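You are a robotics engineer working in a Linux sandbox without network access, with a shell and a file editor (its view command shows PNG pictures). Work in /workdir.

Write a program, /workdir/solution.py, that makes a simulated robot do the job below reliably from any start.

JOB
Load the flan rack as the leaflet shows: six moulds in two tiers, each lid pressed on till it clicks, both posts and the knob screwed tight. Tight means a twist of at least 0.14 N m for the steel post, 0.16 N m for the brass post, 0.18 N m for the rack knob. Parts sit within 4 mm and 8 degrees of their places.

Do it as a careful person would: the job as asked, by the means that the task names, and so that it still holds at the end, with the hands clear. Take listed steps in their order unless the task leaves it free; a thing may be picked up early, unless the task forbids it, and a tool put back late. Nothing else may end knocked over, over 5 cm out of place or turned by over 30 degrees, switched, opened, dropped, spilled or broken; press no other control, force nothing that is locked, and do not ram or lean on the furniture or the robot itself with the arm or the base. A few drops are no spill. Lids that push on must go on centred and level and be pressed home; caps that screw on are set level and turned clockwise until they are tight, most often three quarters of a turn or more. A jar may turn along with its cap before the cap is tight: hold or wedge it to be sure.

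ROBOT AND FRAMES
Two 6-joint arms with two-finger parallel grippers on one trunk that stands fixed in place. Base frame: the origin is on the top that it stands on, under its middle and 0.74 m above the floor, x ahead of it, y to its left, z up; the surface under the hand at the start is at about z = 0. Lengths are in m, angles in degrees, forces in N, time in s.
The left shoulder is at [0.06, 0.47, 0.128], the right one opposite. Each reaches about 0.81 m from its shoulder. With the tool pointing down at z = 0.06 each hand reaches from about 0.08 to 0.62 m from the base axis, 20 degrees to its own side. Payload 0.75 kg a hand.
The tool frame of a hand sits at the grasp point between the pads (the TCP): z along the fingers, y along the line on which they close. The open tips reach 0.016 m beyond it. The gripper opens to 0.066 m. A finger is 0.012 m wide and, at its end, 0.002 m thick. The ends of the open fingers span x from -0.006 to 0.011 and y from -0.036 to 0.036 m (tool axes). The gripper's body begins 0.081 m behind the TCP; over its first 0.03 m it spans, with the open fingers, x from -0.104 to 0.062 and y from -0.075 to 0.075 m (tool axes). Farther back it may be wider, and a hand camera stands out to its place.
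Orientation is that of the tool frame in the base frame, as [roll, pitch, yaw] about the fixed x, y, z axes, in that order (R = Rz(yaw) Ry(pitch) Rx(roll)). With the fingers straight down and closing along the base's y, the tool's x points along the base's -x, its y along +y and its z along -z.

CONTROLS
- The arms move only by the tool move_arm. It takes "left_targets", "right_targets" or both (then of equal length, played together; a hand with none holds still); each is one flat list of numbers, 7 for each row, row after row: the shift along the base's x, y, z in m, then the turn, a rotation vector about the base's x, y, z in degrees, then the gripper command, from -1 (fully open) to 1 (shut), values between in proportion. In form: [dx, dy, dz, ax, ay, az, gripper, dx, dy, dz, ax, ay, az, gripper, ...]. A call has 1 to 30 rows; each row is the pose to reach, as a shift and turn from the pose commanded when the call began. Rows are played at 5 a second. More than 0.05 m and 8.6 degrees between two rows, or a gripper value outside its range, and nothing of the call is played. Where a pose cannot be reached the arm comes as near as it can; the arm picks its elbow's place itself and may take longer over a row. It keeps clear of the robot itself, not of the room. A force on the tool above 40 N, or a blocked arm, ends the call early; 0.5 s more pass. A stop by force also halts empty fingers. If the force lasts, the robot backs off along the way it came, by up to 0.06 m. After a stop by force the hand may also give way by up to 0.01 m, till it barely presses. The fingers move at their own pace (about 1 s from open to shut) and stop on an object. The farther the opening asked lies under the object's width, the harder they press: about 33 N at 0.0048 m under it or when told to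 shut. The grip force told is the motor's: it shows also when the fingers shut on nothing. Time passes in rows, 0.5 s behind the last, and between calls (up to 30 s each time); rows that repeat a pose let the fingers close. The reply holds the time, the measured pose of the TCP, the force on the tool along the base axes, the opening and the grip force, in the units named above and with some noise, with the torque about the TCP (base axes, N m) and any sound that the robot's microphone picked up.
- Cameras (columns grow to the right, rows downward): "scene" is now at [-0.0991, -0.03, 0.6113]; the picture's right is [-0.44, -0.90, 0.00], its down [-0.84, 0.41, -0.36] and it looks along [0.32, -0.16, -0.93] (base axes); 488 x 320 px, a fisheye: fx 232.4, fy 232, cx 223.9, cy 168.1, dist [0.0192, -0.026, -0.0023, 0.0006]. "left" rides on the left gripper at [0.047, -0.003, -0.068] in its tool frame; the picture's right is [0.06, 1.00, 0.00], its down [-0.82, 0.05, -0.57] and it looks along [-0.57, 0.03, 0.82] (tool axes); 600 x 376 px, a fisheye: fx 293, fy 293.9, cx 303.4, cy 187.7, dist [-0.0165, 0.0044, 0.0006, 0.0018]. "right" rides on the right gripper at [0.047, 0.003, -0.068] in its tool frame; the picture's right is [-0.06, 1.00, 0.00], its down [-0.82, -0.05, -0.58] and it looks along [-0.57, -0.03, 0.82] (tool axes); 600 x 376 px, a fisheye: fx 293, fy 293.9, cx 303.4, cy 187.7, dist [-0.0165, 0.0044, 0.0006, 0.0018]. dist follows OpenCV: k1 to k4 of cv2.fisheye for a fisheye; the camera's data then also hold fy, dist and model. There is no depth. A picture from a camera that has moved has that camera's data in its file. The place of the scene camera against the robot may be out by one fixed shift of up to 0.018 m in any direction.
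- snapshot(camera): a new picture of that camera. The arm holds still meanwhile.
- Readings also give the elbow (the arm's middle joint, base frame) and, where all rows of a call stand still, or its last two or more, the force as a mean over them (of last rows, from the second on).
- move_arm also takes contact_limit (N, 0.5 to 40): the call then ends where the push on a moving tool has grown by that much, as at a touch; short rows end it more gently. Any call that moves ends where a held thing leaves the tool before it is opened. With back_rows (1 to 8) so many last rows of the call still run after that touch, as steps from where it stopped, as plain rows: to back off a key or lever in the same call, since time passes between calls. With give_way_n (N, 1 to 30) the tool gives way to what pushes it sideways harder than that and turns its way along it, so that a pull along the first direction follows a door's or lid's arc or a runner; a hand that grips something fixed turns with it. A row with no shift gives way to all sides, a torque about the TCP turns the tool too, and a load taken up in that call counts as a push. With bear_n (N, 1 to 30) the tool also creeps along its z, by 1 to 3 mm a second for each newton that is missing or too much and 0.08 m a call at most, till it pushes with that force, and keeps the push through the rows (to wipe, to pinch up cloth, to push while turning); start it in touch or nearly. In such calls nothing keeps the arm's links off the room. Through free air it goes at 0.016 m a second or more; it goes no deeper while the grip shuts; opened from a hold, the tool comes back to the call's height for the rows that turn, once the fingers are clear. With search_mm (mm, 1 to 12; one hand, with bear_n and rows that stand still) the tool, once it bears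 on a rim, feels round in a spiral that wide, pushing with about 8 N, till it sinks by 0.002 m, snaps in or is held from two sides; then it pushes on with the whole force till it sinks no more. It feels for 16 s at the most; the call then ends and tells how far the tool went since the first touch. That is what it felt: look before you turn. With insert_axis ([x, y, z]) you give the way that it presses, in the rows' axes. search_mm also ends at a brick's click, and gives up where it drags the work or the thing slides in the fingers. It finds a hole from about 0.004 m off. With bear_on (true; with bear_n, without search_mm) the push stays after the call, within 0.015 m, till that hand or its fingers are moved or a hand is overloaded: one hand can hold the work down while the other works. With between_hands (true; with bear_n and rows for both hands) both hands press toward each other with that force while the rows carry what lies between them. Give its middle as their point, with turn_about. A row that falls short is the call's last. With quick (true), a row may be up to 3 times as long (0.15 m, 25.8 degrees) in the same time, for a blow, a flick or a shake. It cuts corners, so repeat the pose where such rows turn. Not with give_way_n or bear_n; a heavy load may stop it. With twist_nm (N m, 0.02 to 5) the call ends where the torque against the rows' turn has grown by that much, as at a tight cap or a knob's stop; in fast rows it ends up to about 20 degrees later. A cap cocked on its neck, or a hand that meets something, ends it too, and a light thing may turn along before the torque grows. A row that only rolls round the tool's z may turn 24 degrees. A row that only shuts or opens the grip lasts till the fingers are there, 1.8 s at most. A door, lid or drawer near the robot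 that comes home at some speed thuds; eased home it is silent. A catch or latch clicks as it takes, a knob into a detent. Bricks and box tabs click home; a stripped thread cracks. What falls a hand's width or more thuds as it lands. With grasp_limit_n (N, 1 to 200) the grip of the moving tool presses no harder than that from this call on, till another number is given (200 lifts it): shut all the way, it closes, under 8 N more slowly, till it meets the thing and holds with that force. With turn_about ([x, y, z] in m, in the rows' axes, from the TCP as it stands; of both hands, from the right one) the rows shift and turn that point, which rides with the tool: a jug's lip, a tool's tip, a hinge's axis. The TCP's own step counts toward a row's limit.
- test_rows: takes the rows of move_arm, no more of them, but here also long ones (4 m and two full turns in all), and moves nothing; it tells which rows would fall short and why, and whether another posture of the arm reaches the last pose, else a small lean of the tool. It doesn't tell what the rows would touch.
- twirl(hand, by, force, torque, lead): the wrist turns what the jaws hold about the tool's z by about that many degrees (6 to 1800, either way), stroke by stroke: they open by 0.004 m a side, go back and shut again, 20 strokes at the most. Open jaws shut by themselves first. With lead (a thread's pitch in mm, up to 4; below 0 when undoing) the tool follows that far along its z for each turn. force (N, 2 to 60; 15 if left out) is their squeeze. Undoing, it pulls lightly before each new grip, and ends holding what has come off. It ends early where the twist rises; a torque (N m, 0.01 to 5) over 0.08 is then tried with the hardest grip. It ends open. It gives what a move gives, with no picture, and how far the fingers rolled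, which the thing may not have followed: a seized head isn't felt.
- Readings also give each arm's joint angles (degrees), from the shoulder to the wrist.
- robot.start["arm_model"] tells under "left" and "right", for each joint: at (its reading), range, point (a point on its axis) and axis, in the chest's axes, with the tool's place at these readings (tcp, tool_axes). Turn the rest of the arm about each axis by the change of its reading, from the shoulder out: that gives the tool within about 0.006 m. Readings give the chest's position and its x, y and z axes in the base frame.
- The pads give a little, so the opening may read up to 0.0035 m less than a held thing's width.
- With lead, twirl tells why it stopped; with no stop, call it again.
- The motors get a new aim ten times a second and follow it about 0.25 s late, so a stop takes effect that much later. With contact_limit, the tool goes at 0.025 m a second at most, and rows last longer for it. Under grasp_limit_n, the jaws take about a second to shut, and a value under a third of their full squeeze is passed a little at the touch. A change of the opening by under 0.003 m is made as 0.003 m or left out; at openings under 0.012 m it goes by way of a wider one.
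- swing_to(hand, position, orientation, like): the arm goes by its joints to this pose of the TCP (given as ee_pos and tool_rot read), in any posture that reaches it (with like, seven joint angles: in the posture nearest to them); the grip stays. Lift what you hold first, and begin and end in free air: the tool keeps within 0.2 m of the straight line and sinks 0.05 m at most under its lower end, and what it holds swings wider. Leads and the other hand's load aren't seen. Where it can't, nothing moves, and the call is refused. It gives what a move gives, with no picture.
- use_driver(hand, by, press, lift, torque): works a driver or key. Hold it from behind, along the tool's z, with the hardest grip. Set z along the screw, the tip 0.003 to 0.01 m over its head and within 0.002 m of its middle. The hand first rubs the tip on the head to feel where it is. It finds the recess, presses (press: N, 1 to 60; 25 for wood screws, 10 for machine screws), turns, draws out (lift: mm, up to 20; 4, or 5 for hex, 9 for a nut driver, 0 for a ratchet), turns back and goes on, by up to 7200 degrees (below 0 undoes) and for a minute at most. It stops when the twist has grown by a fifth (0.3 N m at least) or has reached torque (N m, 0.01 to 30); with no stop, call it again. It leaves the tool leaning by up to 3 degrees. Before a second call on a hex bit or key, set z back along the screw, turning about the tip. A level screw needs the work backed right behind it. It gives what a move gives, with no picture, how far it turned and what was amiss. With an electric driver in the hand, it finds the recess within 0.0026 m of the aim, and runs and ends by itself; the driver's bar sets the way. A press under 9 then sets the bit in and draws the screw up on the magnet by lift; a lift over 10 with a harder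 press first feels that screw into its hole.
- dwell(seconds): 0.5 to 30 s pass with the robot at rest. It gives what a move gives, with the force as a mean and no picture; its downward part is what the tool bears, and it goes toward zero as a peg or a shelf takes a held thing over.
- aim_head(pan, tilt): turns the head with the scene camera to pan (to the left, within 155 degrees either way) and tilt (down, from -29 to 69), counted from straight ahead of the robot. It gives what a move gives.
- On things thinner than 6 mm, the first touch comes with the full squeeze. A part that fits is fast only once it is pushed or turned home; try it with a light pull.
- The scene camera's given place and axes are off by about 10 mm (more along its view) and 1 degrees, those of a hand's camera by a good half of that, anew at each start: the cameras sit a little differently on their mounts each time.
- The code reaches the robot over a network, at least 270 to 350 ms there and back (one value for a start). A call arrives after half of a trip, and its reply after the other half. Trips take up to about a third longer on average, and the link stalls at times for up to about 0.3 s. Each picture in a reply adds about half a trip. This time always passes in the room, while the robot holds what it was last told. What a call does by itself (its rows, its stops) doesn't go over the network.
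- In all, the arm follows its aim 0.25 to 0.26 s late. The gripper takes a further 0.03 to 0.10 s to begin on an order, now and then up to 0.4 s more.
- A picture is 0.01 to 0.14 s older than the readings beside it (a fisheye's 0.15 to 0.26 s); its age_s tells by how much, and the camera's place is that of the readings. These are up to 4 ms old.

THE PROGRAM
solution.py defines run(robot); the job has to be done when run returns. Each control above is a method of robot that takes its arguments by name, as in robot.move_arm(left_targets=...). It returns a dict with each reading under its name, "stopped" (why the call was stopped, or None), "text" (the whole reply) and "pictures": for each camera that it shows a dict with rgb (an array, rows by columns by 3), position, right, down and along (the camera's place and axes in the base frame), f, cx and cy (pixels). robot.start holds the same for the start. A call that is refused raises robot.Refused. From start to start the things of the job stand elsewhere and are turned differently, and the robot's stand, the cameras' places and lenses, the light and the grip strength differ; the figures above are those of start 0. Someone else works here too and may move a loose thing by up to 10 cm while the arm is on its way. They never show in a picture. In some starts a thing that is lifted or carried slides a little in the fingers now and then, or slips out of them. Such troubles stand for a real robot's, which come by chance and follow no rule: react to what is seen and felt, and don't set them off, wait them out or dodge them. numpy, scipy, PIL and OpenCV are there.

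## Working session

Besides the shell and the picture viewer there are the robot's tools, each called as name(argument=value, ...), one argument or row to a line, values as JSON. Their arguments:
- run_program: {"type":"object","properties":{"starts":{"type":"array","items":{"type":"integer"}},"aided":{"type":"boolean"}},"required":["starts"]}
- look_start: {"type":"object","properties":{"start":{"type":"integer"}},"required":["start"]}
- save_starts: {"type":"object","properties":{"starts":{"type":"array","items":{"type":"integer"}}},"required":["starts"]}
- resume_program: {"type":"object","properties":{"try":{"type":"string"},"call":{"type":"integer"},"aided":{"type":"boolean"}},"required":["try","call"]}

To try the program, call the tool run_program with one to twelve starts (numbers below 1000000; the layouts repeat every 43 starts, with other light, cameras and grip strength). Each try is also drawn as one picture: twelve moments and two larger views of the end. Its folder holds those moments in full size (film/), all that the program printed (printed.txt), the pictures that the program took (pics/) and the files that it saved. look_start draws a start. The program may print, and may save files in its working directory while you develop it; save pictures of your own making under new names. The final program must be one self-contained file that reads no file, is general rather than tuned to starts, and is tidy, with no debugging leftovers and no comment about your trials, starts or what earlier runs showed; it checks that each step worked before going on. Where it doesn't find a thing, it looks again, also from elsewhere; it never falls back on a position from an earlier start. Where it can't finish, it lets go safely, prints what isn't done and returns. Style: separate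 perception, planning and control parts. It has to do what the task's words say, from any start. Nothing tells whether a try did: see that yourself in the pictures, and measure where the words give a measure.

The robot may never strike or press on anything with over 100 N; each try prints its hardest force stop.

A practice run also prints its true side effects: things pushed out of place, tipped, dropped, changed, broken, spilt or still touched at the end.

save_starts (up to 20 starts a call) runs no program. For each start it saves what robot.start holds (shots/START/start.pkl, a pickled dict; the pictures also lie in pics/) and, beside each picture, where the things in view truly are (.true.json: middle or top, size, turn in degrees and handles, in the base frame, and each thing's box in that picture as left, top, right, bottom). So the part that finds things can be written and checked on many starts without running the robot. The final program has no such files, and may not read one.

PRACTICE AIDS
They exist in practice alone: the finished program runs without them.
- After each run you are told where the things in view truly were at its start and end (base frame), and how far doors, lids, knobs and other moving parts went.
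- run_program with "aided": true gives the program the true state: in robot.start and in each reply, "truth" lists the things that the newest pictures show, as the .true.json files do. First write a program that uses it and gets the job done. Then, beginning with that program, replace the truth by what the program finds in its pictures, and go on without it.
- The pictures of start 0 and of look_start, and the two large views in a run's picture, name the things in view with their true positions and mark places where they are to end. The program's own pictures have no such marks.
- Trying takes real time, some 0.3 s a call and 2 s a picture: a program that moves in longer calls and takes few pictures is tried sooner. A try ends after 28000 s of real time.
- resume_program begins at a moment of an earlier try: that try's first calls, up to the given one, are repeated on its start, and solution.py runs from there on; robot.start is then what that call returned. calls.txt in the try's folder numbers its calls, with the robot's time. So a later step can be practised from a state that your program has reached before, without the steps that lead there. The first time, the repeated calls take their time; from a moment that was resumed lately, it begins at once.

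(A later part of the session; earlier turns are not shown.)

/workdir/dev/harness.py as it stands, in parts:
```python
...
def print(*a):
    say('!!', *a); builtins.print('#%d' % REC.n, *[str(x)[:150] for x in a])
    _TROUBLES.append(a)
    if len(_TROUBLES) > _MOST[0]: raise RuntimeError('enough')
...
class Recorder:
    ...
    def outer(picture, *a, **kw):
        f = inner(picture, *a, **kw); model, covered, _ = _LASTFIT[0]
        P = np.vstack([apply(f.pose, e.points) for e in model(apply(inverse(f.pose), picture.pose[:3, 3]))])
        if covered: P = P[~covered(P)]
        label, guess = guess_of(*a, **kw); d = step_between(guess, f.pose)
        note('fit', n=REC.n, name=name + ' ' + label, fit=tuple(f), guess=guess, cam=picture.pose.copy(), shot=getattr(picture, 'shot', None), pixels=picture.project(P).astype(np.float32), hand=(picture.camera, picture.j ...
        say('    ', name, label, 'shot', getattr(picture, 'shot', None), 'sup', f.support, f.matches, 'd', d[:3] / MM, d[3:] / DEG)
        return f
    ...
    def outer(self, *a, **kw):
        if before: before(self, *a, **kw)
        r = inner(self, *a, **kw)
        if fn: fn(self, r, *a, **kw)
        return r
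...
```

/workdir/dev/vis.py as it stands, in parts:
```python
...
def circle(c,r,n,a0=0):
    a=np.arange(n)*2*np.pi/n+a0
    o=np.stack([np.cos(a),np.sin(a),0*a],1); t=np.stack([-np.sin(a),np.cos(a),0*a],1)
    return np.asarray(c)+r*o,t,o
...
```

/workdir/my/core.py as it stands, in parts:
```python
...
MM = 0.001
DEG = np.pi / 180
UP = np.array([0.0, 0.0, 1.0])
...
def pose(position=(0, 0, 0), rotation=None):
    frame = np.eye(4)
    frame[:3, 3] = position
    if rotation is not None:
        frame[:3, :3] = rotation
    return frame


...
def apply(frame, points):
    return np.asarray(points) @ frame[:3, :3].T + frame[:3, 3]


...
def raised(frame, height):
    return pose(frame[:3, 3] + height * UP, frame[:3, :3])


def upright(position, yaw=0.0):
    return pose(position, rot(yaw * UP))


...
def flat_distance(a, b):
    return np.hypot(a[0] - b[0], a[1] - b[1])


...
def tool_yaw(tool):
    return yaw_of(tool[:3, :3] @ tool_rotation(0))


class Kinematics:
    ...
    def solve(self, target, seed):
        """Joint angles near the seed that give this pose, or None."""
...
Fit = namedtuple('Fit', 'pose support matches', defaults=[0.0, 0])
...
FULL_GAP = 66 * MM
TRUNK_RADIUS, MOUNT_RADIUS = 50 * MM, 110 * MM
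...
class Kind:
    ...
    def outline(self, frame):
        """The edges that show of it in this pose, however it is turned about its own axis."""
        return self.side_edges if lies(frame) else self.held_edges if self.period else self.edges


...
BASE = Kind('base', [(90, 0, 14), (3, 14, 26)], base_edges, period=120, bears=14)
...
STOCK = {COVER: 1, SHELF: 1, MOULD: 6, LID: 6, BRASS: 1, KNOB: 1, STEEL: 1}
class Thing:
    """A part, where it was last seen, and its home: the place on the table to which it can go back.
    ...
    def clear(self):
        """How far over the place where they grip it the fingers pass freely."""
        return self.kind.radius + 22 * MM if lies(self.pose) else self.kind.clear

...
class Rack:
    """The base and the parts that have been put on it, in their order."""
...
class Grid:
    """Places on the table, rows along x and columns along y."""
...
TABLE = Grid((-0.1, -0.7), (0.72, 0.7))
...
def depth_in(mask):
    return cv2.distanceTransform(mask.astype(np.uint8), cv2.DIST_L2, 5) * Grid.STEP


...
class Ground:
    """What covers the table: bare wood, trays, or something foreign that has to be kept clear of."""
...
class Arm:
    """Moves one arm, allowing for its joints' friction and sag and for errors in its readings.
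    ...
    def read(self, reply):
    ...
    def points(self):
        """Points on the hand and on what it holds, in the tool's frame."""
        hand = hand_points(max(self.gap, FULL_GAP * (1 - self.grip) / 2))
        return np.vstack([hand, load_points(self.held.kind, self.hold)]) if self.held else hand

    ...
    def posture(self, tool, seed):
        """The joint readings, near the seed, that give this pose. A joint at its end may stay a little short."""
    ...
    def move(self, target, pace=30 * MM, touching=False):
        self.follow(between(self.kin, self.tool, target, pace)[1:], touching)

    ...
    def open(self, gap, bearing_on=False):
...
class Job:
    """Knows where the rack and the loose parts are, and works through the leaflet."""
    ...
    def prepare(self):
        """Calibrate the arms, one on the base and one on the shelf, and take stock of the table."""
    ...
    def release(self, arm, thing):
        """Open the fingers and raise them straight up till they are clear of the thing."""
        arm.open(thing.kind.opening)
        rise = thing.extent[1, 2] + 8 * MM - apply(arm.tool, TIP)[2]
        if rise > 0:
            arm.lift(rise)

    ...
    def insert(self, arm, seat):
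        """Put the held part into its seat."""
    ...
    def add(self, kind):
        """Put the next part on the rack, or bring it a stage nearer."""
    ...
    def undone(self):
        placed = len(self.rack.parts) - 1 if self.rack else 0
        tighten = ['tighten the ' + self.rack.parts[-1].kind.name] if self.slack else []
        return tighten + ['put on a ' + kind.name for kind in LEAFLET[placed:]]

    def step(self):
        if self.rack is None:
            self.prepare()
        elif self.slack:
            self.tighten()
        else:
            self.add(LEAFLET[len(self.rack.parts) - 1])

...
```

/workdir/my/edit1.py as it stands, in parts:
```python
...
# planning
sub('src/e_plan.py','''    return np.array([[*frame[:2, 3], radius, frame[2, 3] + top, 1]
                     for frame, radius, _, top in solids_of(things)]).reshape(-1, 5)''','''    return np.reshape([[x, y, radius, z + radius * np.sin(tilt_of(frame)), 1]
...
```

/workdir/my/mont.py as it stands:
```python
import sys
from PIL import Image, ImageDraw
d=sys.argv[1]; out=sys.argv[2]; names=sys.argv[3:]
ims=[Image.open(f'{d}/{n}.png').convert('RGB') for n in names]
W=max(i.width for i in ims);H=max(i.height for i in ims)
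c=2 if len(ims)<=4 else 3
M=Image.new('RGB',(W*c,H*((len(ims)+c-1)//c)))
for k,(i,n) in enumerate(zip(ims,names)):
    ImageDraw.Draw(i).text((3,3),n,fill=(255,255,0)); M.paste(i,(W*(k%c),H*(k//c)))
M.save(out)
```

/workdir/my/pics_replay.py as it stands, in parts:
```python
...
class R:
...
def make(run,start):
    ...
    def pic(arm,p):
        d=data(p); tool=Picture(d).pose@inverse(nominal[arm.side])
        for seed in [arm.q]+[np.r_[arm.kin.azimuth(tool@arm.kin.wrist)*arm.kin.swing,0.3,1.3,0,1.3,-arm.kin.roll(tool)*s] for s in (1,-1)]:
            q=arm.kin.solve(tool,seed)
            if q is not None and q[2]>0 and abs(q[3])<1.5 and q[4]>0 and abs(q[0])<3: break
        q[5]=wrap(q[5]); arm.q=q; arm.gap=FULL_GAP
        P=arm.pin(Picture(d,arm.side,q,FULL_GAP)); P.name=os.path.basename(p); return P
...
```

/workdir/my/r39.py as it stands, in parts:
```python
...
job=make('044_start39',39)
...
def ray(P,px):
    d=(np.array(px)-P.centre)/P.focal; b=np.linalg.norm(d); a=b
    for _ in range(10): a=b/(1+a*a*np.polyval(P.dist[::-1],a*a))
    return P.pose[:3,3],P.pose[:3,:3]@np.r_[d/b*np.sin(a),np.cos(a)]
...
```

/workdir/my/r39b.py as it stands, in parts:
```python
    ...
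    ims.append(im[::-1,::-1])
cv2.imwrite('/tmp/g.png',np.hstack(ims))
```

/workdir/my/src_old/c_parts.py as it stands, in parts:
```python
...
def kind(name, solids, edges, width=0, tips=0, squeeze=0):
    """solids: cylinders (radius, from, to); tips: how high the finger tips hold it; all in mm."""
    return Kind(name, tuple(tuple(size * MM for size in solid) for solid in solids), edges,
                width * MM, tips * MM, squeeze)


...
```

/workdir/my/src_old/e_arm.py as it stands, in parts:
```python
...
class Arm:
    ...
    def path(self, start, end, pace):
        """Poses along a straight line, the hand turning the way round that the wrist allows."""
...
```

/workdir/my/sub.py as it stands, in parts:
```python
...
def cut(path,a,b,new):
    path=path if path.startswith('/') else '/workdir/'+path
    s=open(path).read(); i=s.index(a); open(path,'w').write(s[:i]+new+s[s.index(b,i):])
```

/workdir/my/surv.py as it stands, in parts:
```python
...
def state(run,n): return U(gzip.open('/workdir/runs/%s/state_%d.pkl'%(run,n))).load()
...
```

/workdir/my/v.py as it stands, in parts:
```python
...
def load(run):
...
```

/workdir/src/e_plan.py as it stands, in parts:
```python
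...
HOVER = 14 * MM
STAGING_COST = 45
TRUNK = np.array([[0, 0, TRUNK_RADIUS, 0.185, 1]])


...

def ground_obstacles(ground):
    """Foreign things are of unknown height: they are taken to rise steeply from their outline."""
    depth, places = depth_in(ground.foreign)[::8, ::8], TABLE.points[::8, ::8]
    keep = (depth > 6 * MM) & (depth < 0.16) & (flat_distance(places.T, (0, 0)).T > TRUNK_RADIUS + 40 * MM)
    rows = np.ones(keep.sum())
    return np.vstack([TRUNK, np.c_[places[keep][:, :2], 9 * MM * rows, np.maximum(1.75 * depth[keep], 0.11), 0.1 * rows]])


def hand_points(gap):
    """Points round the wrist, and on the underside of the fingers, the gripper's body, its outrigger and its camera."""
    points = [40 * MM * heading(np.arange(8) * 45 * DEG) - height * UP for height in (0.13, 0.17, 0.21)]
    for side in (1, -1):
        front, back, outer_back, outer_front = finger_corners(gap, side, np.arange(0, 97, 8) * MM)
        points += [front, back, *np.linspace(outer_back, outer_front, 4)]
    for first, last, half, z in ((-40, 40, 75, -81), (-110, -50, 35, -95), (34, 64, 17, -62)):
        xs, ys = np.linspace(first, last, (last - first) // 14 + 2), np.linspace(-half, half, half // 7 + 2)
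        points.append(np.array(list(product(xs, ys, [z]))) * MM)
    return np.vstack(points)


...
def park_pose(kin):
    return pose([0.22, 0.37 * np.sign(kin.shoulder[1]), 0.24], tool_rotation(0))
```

View /tmp/L0.png

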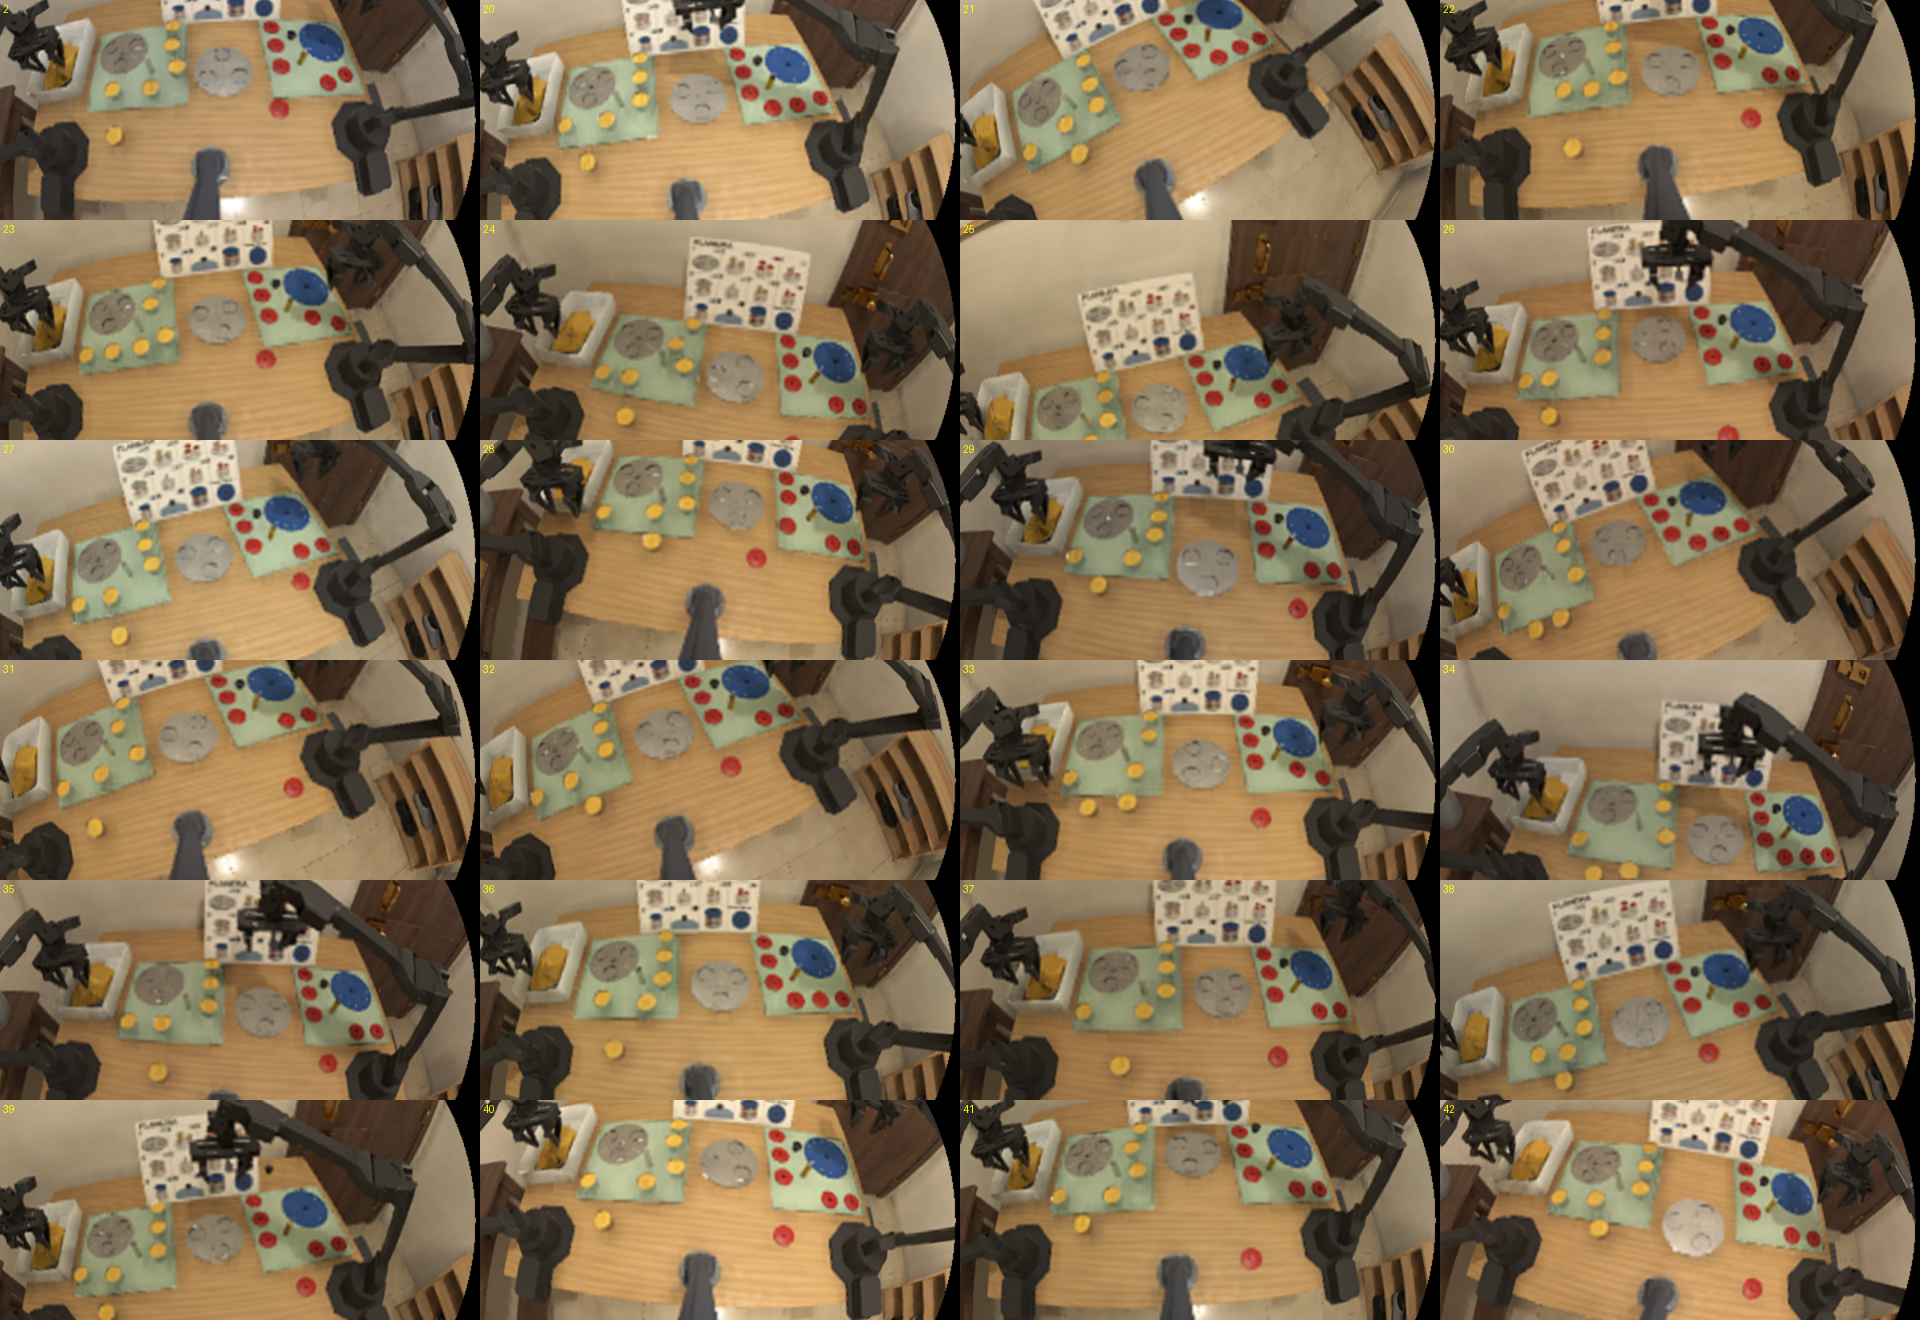

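View /tmp/L1.png

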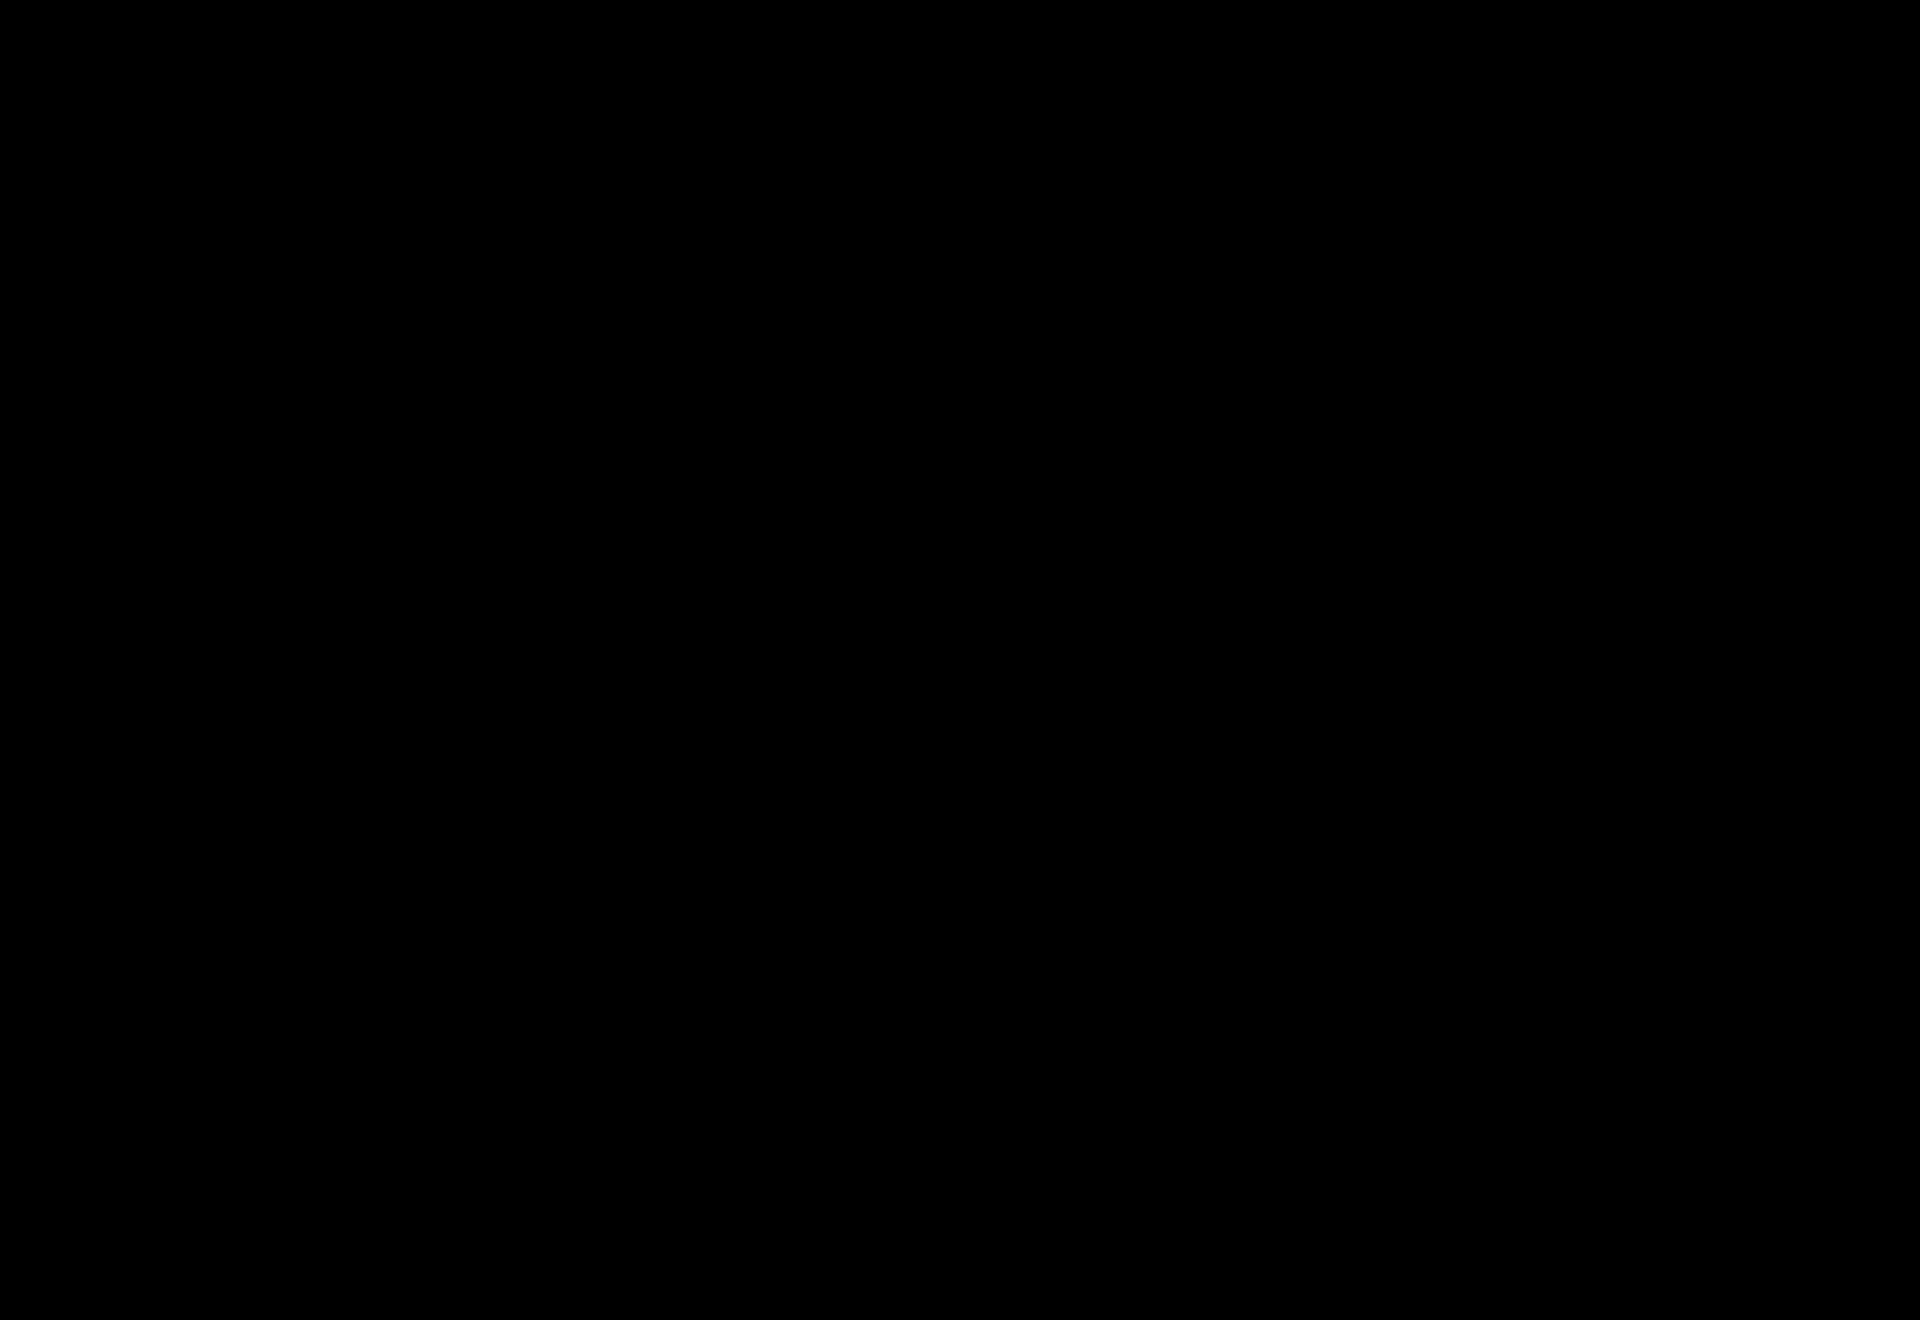

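save_starts(
  starts=[31,33,34,35,36,37,38,40,41,42,75],
)

```text
shots/31: start.pkl, pics/000_scene.true.json, pics/000_right.true.json, pics/000_left.true.json
shots/33: start.pkl, pics/000_scene.true.json, pics/000_right.true.json, pics/000_left.true.json
shots/34: start.pkl, pics/000_scene.true.json, pics/000_right.true.json, pics/000_left.true.json
shots/35: start.pkl, pics/000_scene.true.json, pics/000_right.true.json, pics/000_left.true.json
shots/36: start.pkl, pics/000_scene.true.json, pics/000_right.true.json, pics/000_left.true.json
shots/37: start.pkl, pics/000_scene.true.json, pics/000_right.true.json, pics/000_left.true.json
shots/38: start.pkl, pics/000_scene.true.json, pics/000_right.true.json, pics/000_left.true.json
shots/40: start.pkl, pics/000_scene.true.json, pics/000_right.true.json, pics/000_left.true.json
shots/41: start.pkl, pics/000_scene.true.json, pics/000_right.true.json, pics/000_left.true.json
shots/42: start.pkl, pics/000_scene.true.json, pics/000_right.true.json, pics/000_left.true.json
shots/75: start.pkl, pics/000_scene.true.json, pics/000_right.true.json, pics/000_left.true.json
```

```bash
cd /workdir; mkdir -p my/lay; cp -r src src_044; cat > my/mklay.py <<'E'
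import sys; sys.path.insert(0,'/workdir/my')
import glob,os,pickle
def save(s,job,start):
    start=dict(start)
    pickle.dump((start,job.rack.base.pose,job.ground.__dict__,[(t.kind.name,t.pose) for t in job.loose]),open('/workdir/my/lay/%d.pkl'%(s%43),'wb'))
if sys.argv[1]=='states':
    import st
    done=set()
    for d in sorted(glob.glob('/workdir/runs/*'))[::-1]:
        s=int(d.split('start')[1]); ns=sorted(int(f.split('_')[-1][:-4]) for f in glob.glob(d+'/state_*.pkl'))
        if s%43 in done or not ns or ns[0]>120: continue
        try: job=st.state(os.path.basename(d),ns[0])
        except Exception as e: print(d,repr(e)[:80]); continue
        if len(job.loose)==17: save(s,job,st.R.start); done.add(s%43)
    print(sorted(done))
else:
    import pics_replay as P
    P.cv2.setNumThreads(1)
    for run in sys.argv[1:]:
        s=int(run.split('start')[1]); job=P.make(run,s)
        try: job.prepare(); save(s,job,P.R.start); print(run,len(job.loose),flush=True)
        except Exception as e: print(run,repr(e))
E
export OMP_NUM_THREADS=1 OPENBLAS_NUM_THREADS=1
python my/mklay.py states
(python my/mklay.py 042_start31 042_start33 044_start34 044_start35 044_start36 044_start37 > /tmp/a.txt 2>&1 &); (python my/mklay.py 044_start39 044_start38 044_start40 044_start41 044_start42 044_start75 > /tmp/b.txt 2>&1 &)
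cat > /tmp/w.py <<'E'
import sys; sys.path.insert(0,'/workdir/my')
from r39 import *
p={n:job.pic(n) for n in (810,812,814,818,1073)}
# door frame's edge: vertical line, intersect in plan view
A=np.zeros((2,2));b=np.zeros(2)
for P,px in ((p[810],(255,285)),(p[812],(192,215)),(p[814],(20,270))):
    o,d=ray(P,px); d=d[:2]/np.linalg.norm(d[:2]); M=np.eye(2)-np.outer(d,d); A+=M;b+=M@o[:2]; print(o[:2]/MM,d*100)
print(np.linalg.solve(A,b)/MM)
E
python /tmp/w.py; python my/mont.py runs/044_start39/pics /tmp/m1.png 1187_right 1189_right 1248_right 1250_right
```

```text
[0, 1, 2, 3, 4, 5, 6, 7, 8, 9, 10, 11, 12, 13, 14, 15, 16, 17, 18, 19, 20, 21, 22, 23, 24, 25, 26, 27, 28, 29, 30, 31]
[ 314.1 -419.4] [ 99.3 -11.9]
[ 391.5 -320.6] [ 92.  -39.1]
[ 318.9 -119.4] [ 61.8 -78.6]
[ 578.5 -431.3]
```

View /tmp/m1.png

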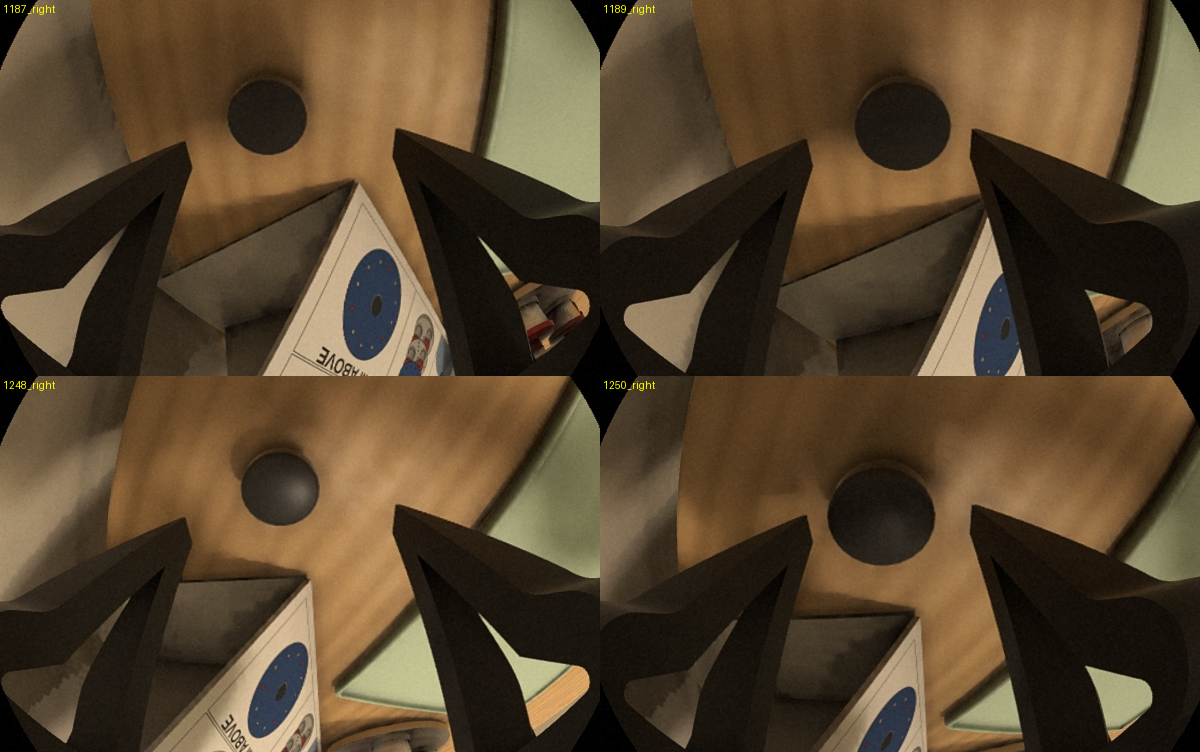

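```bash
cd /workdir; cat my/sub.py; python - <<'E'
import sys; sys.path.insert(0,'my')
p='src/e_plan.py'; s=open(p).read()
a=s.index('def ground_obstacles'); b=s.index('def hand_points')
s=s[:a]+'''def foreign_heights(ground):
    """Foreign things are of unknown height: they are taken to rise steeply from their outline.

    One that hides all of the table behind it may be a leaning board: it rises from its front, and its sides are upright.
    """
    hiding = np.logical_and.accumulate(~ground.table[::-1])[::-1] & ground.table.any(0)
    from_front = maximum_filter1d(np.cumsum(hiding, 0), 31, axis=1) * Grid.STEP
    return np.maximum(1.75 * depth_in(ground.foreign), np.clip(2 * from_front, LOW_THING, TALL_THING))


def ground_obstacles(ground):
    """The trunk, the foreign things, and a wall where the table ends."""
    depth, heights, places = (values[::8, ::8] for values in (depth_in(ground.foreign), foreign_heights(ground), TABLE.points))
    keep = (depth > 6 * MM) & (depth < 0.16) & (flat_distance(places.T, (0, 0)).T > TRUNK_RADIUS + 40 * MM)
    tops = np.vstack([places[keep] + heights[keep, None] * UP, TABLE.points[-1, ::8] + [9 * MM, 0, TALL_THING]])
    return np.vstack([TRUNK, [[x, y, 9 * MM, z, 0.1] for x, y, z in tops]])


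'''+s[b:]
s=s.replace("STAGING_COST = 45\n","STAGING_COST = 45\nLOW_THING, TALL_THING = 0.11, 0.28\n")
open(p,'w').write(s)
E
cat src/[a-g]_*.py > my/core_new.py; cat > /tmp/maps.py <<'E'
import sys,glob,pickle; sys.path.insert(0,'/workdir/my')
from core_new import *
ims=[]
for s in range(43):
    try: st,b,g,L=pickle.load(open('/workdir/my/lay/%d.pkl'%s,'rb'))
    except Exception: continue
    G=Ground.__new__(Ground); G.__dict__.update(g)
    H=foreign_heights(G); old=np.maximum(1.75*depth_in(G.foreign),0.11)
    im=np.zeros(TABLE.shape+(3,),np.uint8); im[G.table]=(70,70,70)
    im[G.foreign]=cv2.applyColorMap(np.clip((H-0.06)/0.24*255,0,255).astype(np.uint8),cv2.COLORMAP_JET)[G.foreign]
    for k,p in L: cv2.circle(im,(int((p[1,3]+0.7)/0.002),int((p[0,3]+0.1)/0.002)),int({x.name:x for x in STOCK}[k].radius/0.002),(255,255,255),2)
    im=cv2.resize(im[::-1,::-1],(320,187),interpolation=cv2.INTER_AREA); cv2.putText(im,str(s),(150,180),0,.5,(255,255,255)); ims.append(im)
ims+= [0*ims[0]]*(-len(ims)%6)
cv2.imwrite('/tmp/g.png',np.vstack([np.hstack(ims[i:i+6]) for i in range(0,len(ims),6)]))
E
sleep 100; cat /tmp/a.txt /tmp/b.txt; python /tmp/maps.py
```

```text
def sub(path,a,b,n=0):
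    path=path if path.startswith('/') else '/workdir/'+path
    s=open(path).read(); assert s.count(a)>=1, (path,a); open(path,'w').write(s.replace(a,b) if n==0 else s.replace(a,b,n))
def cut(path,a,b,new):
    path=path if path.startswith('/') else '/workdir/'+path
    s=open(path).read(); i=s.index(a); open(path,'w').write(s[:i]+new+s[s.index(b,i):])
042_start31 17
042_start33 17
044_start34 17
044_start39 17
044_start38 17
044_start40 17
```

View /tmp/g.png

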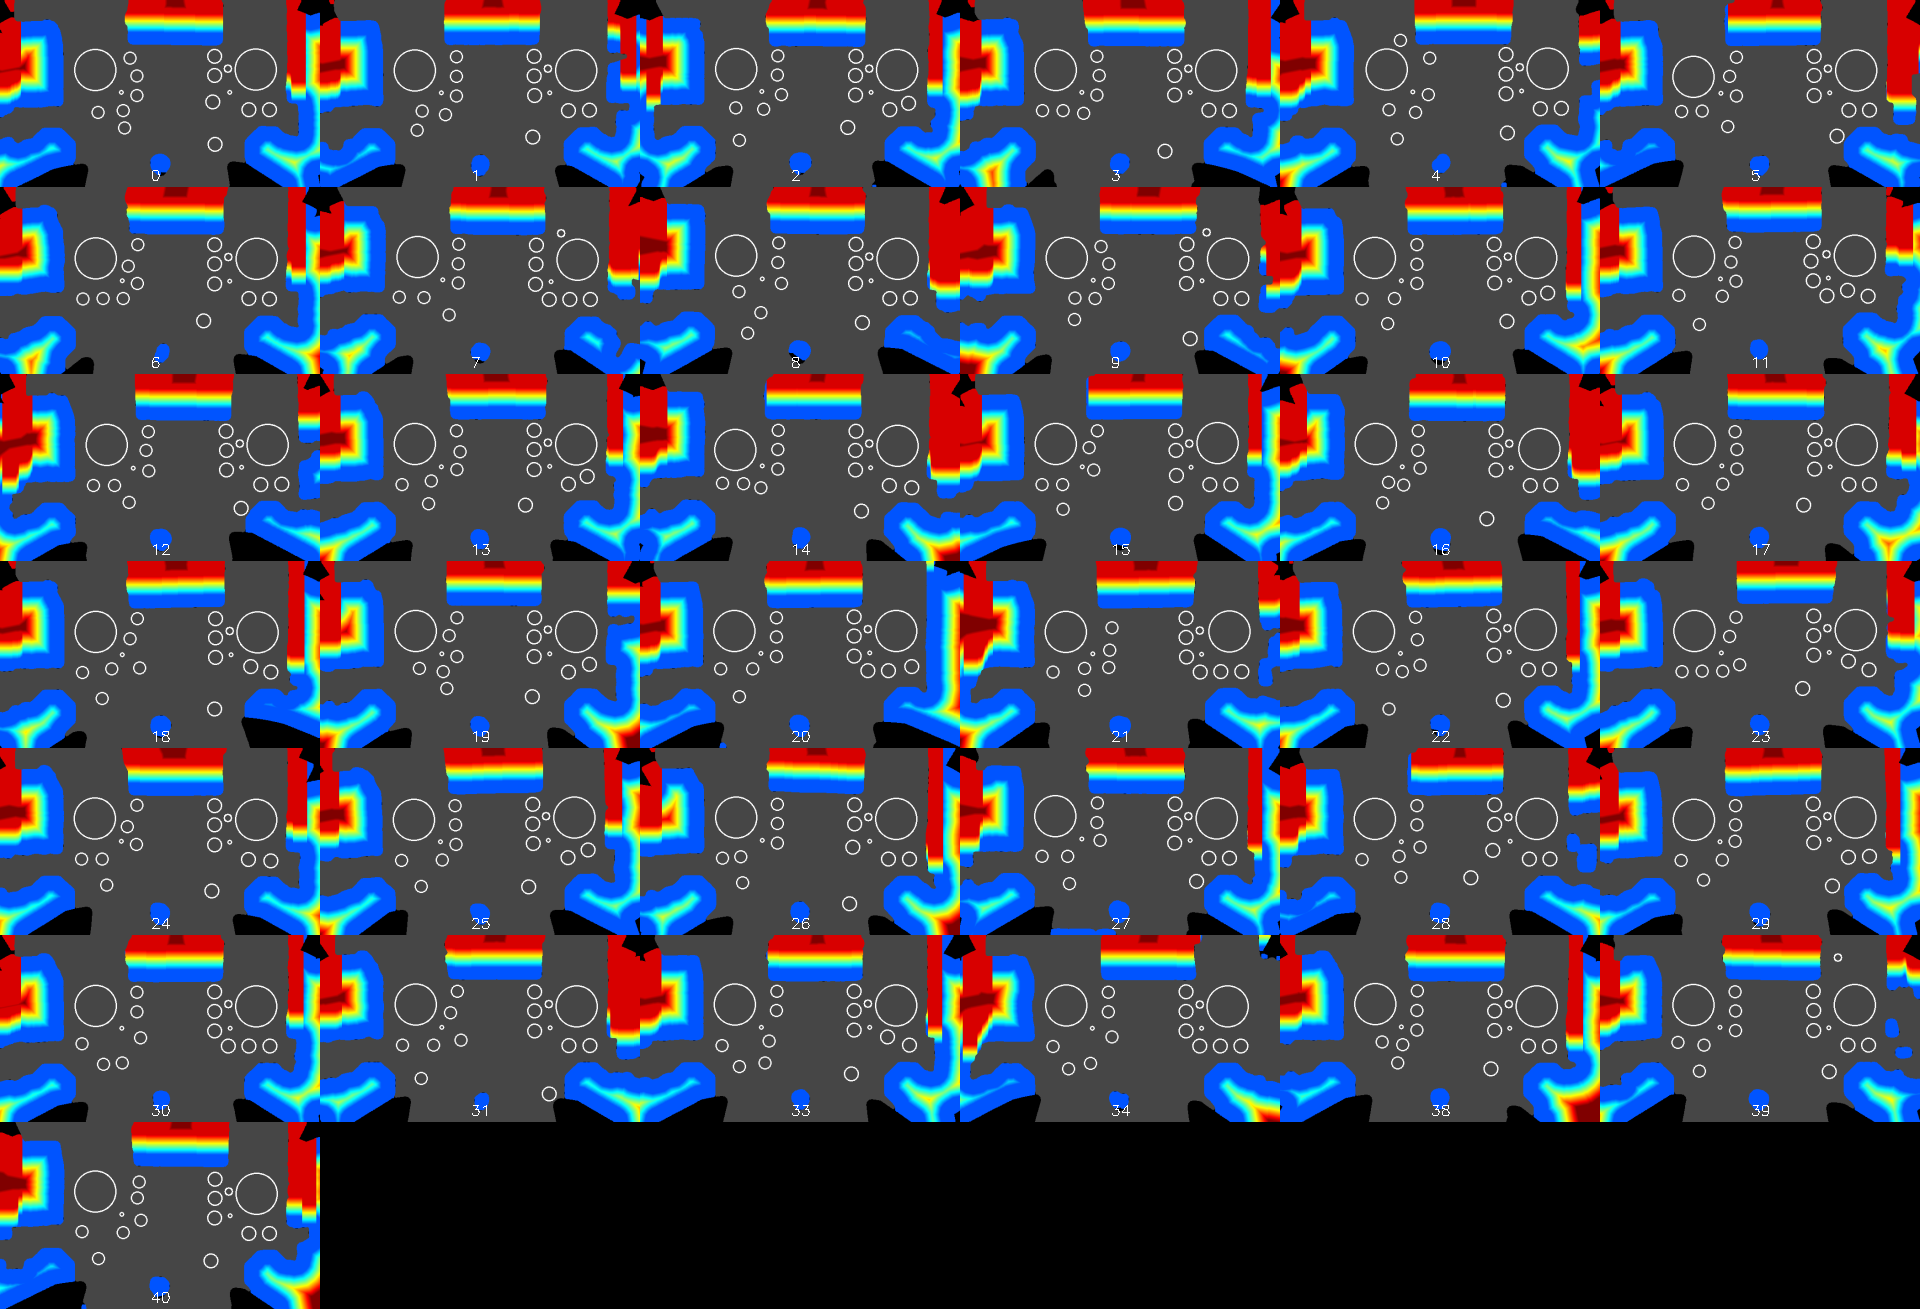

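```bash
cd /workdir; export OMP_NUM_THREADS=1 OPENBLAS_NUM_THREADS=1; python - <<'E'
import sys; sys.path.insert(0,'my')
from sub import *
cut('src/e_plan.py','def foreign_heights','def ground_obstacles','''def foreign_heights(ground):
    """Foreign things are of unknown height: they are taken to rise steeply from their outline.

    One that has table on both sides, but hides all behind it, may be a board that leans back: its sides are upright.
    """
    def table_toward(axis, way):
        order = (slice(None),) * axis + (slice(None, None, -way),)
        return np.logical_or.accumulate(ground.table[order], axis)[order]

    board = table_toward(1, 1) & table_toward(1, -1) & ~table_toward(0, 1)
    from_front = maximum_filter1d(np.cumsum(board, 0), 31, axis=1) * Grid.STEP
    return np.maximum(1.75 * depth_in(ground.foreign), np.clip(2 * from_front, LOW_THING, TALL_THING))


''')
E
cat src/[a-g]_*.py > my/core_new.py; cat src_044/[a-g]_*.py > my/core_044.py
cat > my/dry2.py <<'E'
"""Whole-job dry run on all layouts, with the least clearance to the true leaflet and wall."""
import sys,time,pickle,importlib; sys.path.insert(0,'/workdir/my')
core=importlib.import_module(sys.argv[1]); globals().update({k:v for k,v in vars(core).items() if not k.startswith('__')})
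cv2.setNumThreads(1)
np.set_printoptions(precision=0,suppress=True,linewidth=200)
KINDS={k.name:k for k in STOCK}
core.sight=lambda p,k,g,*a,**kw: Fit(g,1,99)
core.sight_placed=lambda p,k,g,*a,**kw: Fit(g,1,99)
core.sight_loose=lambda p,t,*a,**kw: Fit(t.pose,1,99)
core.sight_seated_mould=lambda p,g,*a,**kw: Fit(g,1,99)
core.sight_held=lambda p,k,t,h: Fit(t@h,1,99)
core.sight_rack=lambda p,r,*a,**kw: Fit(r.base.pose,1,99)
Arm.grips=lambda s,k: s.grip>.99
Arm.look=lambda s: None
W=[0]; CL=[]; BOX=[]
def clearance(P):
    x0,y0,y1=BOX
    n1=np.array([-0.27,0.13]);n1/=np.linalg.norm(n1)
    return np.minimum(np.max([(P[:,[0,2]]-[x0,0])@n1,y0-P[:,1],P[:,1]-y1,P[:,2]-0.27],axis=0),x0+0.2-P[:,0]).min()
def follow(s,tools,touching=False):
    pts=s.points()
    for t in tools:
        s.q=s.posture(t,s.q); CL.append(clearance(apply(t,pts)))
    s.aim=s.q; s.gap=max(FULL_GAP*(1-s.grip)/2,W[0])
Arm.follow=follow
def play(s,*a,**k): s.gap=max(FULL_GAP*(1-s.grip)/2,W[0]); s.squeeze=30
Arm.play=play; Arm.settle=Arm.centre=Arm.relax=lambda *a,**k:None
Arm.clicked=lambda s: True
Job.enter=lambda *a: True
Job.sink=lambda s,arm,kind,tool: arm.move(raised(tool,kind.rest),30*MM)
def tighten(s): arm,s.slack=s.slack,None; s.release(arm,s.rack.parts[-1])
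Job.tighten=tighten
class R:
    class Refused(Exception): pass
def setup(s):
    R.start,b,g,L=pickle.load(open('/workdir/my/lay/%d.pkl'%s,'rb')); job=Job(R)
    job.rack=Rack(Thing(BASE,b)); job.ground=Ground.__new__(Ground); job.ground.__dict__=g
    job.loose=[Thing(KINDS[n],p.copy()) for n,p in L]; job.fixed=ground_obstacles(job.ground)
    F=job.ground.foreign; X,Y=TABLE.points[:,0,0],TABLE.points[0,:,1]
    x0=np.median([X[X>0.45][F[X>0.45,c].argmax()] for c in range(250,400,10)]); row=F[np.searchsorted(X,x0+0.03)]&(abs(Y+0.06)<0.3)
    yc=Y[row].mean(); BOX[:]=x0,yc-0.21,yc+0.21
    for a in job.arms:
        a.aim_known=True; a.q=a.posture(park_pose(a.kin),np.r_[0,0,1.5,0,1.5,0])
    return job
def work(job,label,most=99):
    ch=job.choose; log=[]
    def choose(k,t):
        m,sp=ch(k,t); W[0]=m.thing.kind.width
        log.append('%s%s%s%.0f/%.0f'%(k.name[:2],m.arm.side[0].upper(),'*' if sp is not None else '',tool_yaw(m.thing.pose@m.grasp)/DEG,m.cost)); return m,sp
    job.choose=choose; t0=time.process_time(); least=1
    try:
        while job.undone() and len(job.rack.parts)<most:
            CL.clear(); job.step()
            if min(CL,default=1)<12*MM: log[-1]+='[%.0f]'%(min(CL)/MM)
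            least=min(least,min(CL,default=1))
    except Trouble as e: log.append('TROUBLE %s'%e)
    print(label,'cpu %.0f least %.0f'%(time.process_time()-t0,least/MM),' '.join(log),flush=True)
if __name__=='__main__':
    for s in map(int,sys.argv[2:]): job=setup(s); work(job,'%d %s'%(s,np.array(BOX)/MM))
E
cat /tmp/a.txt /tmp/b.txt; python my/dry2.py core_044 39 7 & python my/dry2.py core_new 39 7; wait; python /tmp/maps.py
```

```text
042_start31 17
042_start33 17
044_start34 17
044_start39 17
044_start38 17
044_start40 17
044_start41 17
39 [ 522. -269.  151.] cpu 22 least -39 moL*-50/0 moR80/0 moL-50/10 moL-60/25 liR30/76 liR40/76 liR50/76 stL*-50/0 stR80/40 shL-67/56 brR30/0 moL*-70/0 moR80/3 moL-30/25 moL*-60/1 moR80/0 liR70/78 liR20/88[4] liR-30/78 coR10/5 knR70/9[-39]
39 [ 522. -269.  151.] cpu 26 least -1 moL*-50/0 moR80/0 moL-50/10 moL-60/25 liR30/76 liR40/76 liR50/76 stL*-50/0 stR80/40 shL-67/56 brR30/0 moL*-70/0 moR80/3 moL-30/25 moL*-60/1 moR80/0 liR70/78 liR-30/88 liR0/102 coR10/5 knR-60/13[-1]
7 [ 510. -289.  131.] cpu 19 least -14 moR80/39 moL-50/0 moL-60/19 liR20/76 liR40/76 liR30/76 stL*-50/0 stR80/39 shL7/29 brR30/0 moL*-50/0 moR80/2 moL-60/1 moL*0/9[-3] moR80/0 liR40/77 liR-20/76 liR10/88[2] coR-1/5 knR40/1[-14]
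7 [ 510. -289.  131.] cpu 20 least 11 moR80/39 moL-50/0 moL-60/19 liR20/76 liR40/76 liR30/76 stL*-50/0 stR80/39 shL7/29 brR30/0 moL*-50/0 moR80/2 moL-60/1 moL-30/58 liR40/77 liR20/76 liR20/102[11] coR-1/5 knR90/7[11]
```

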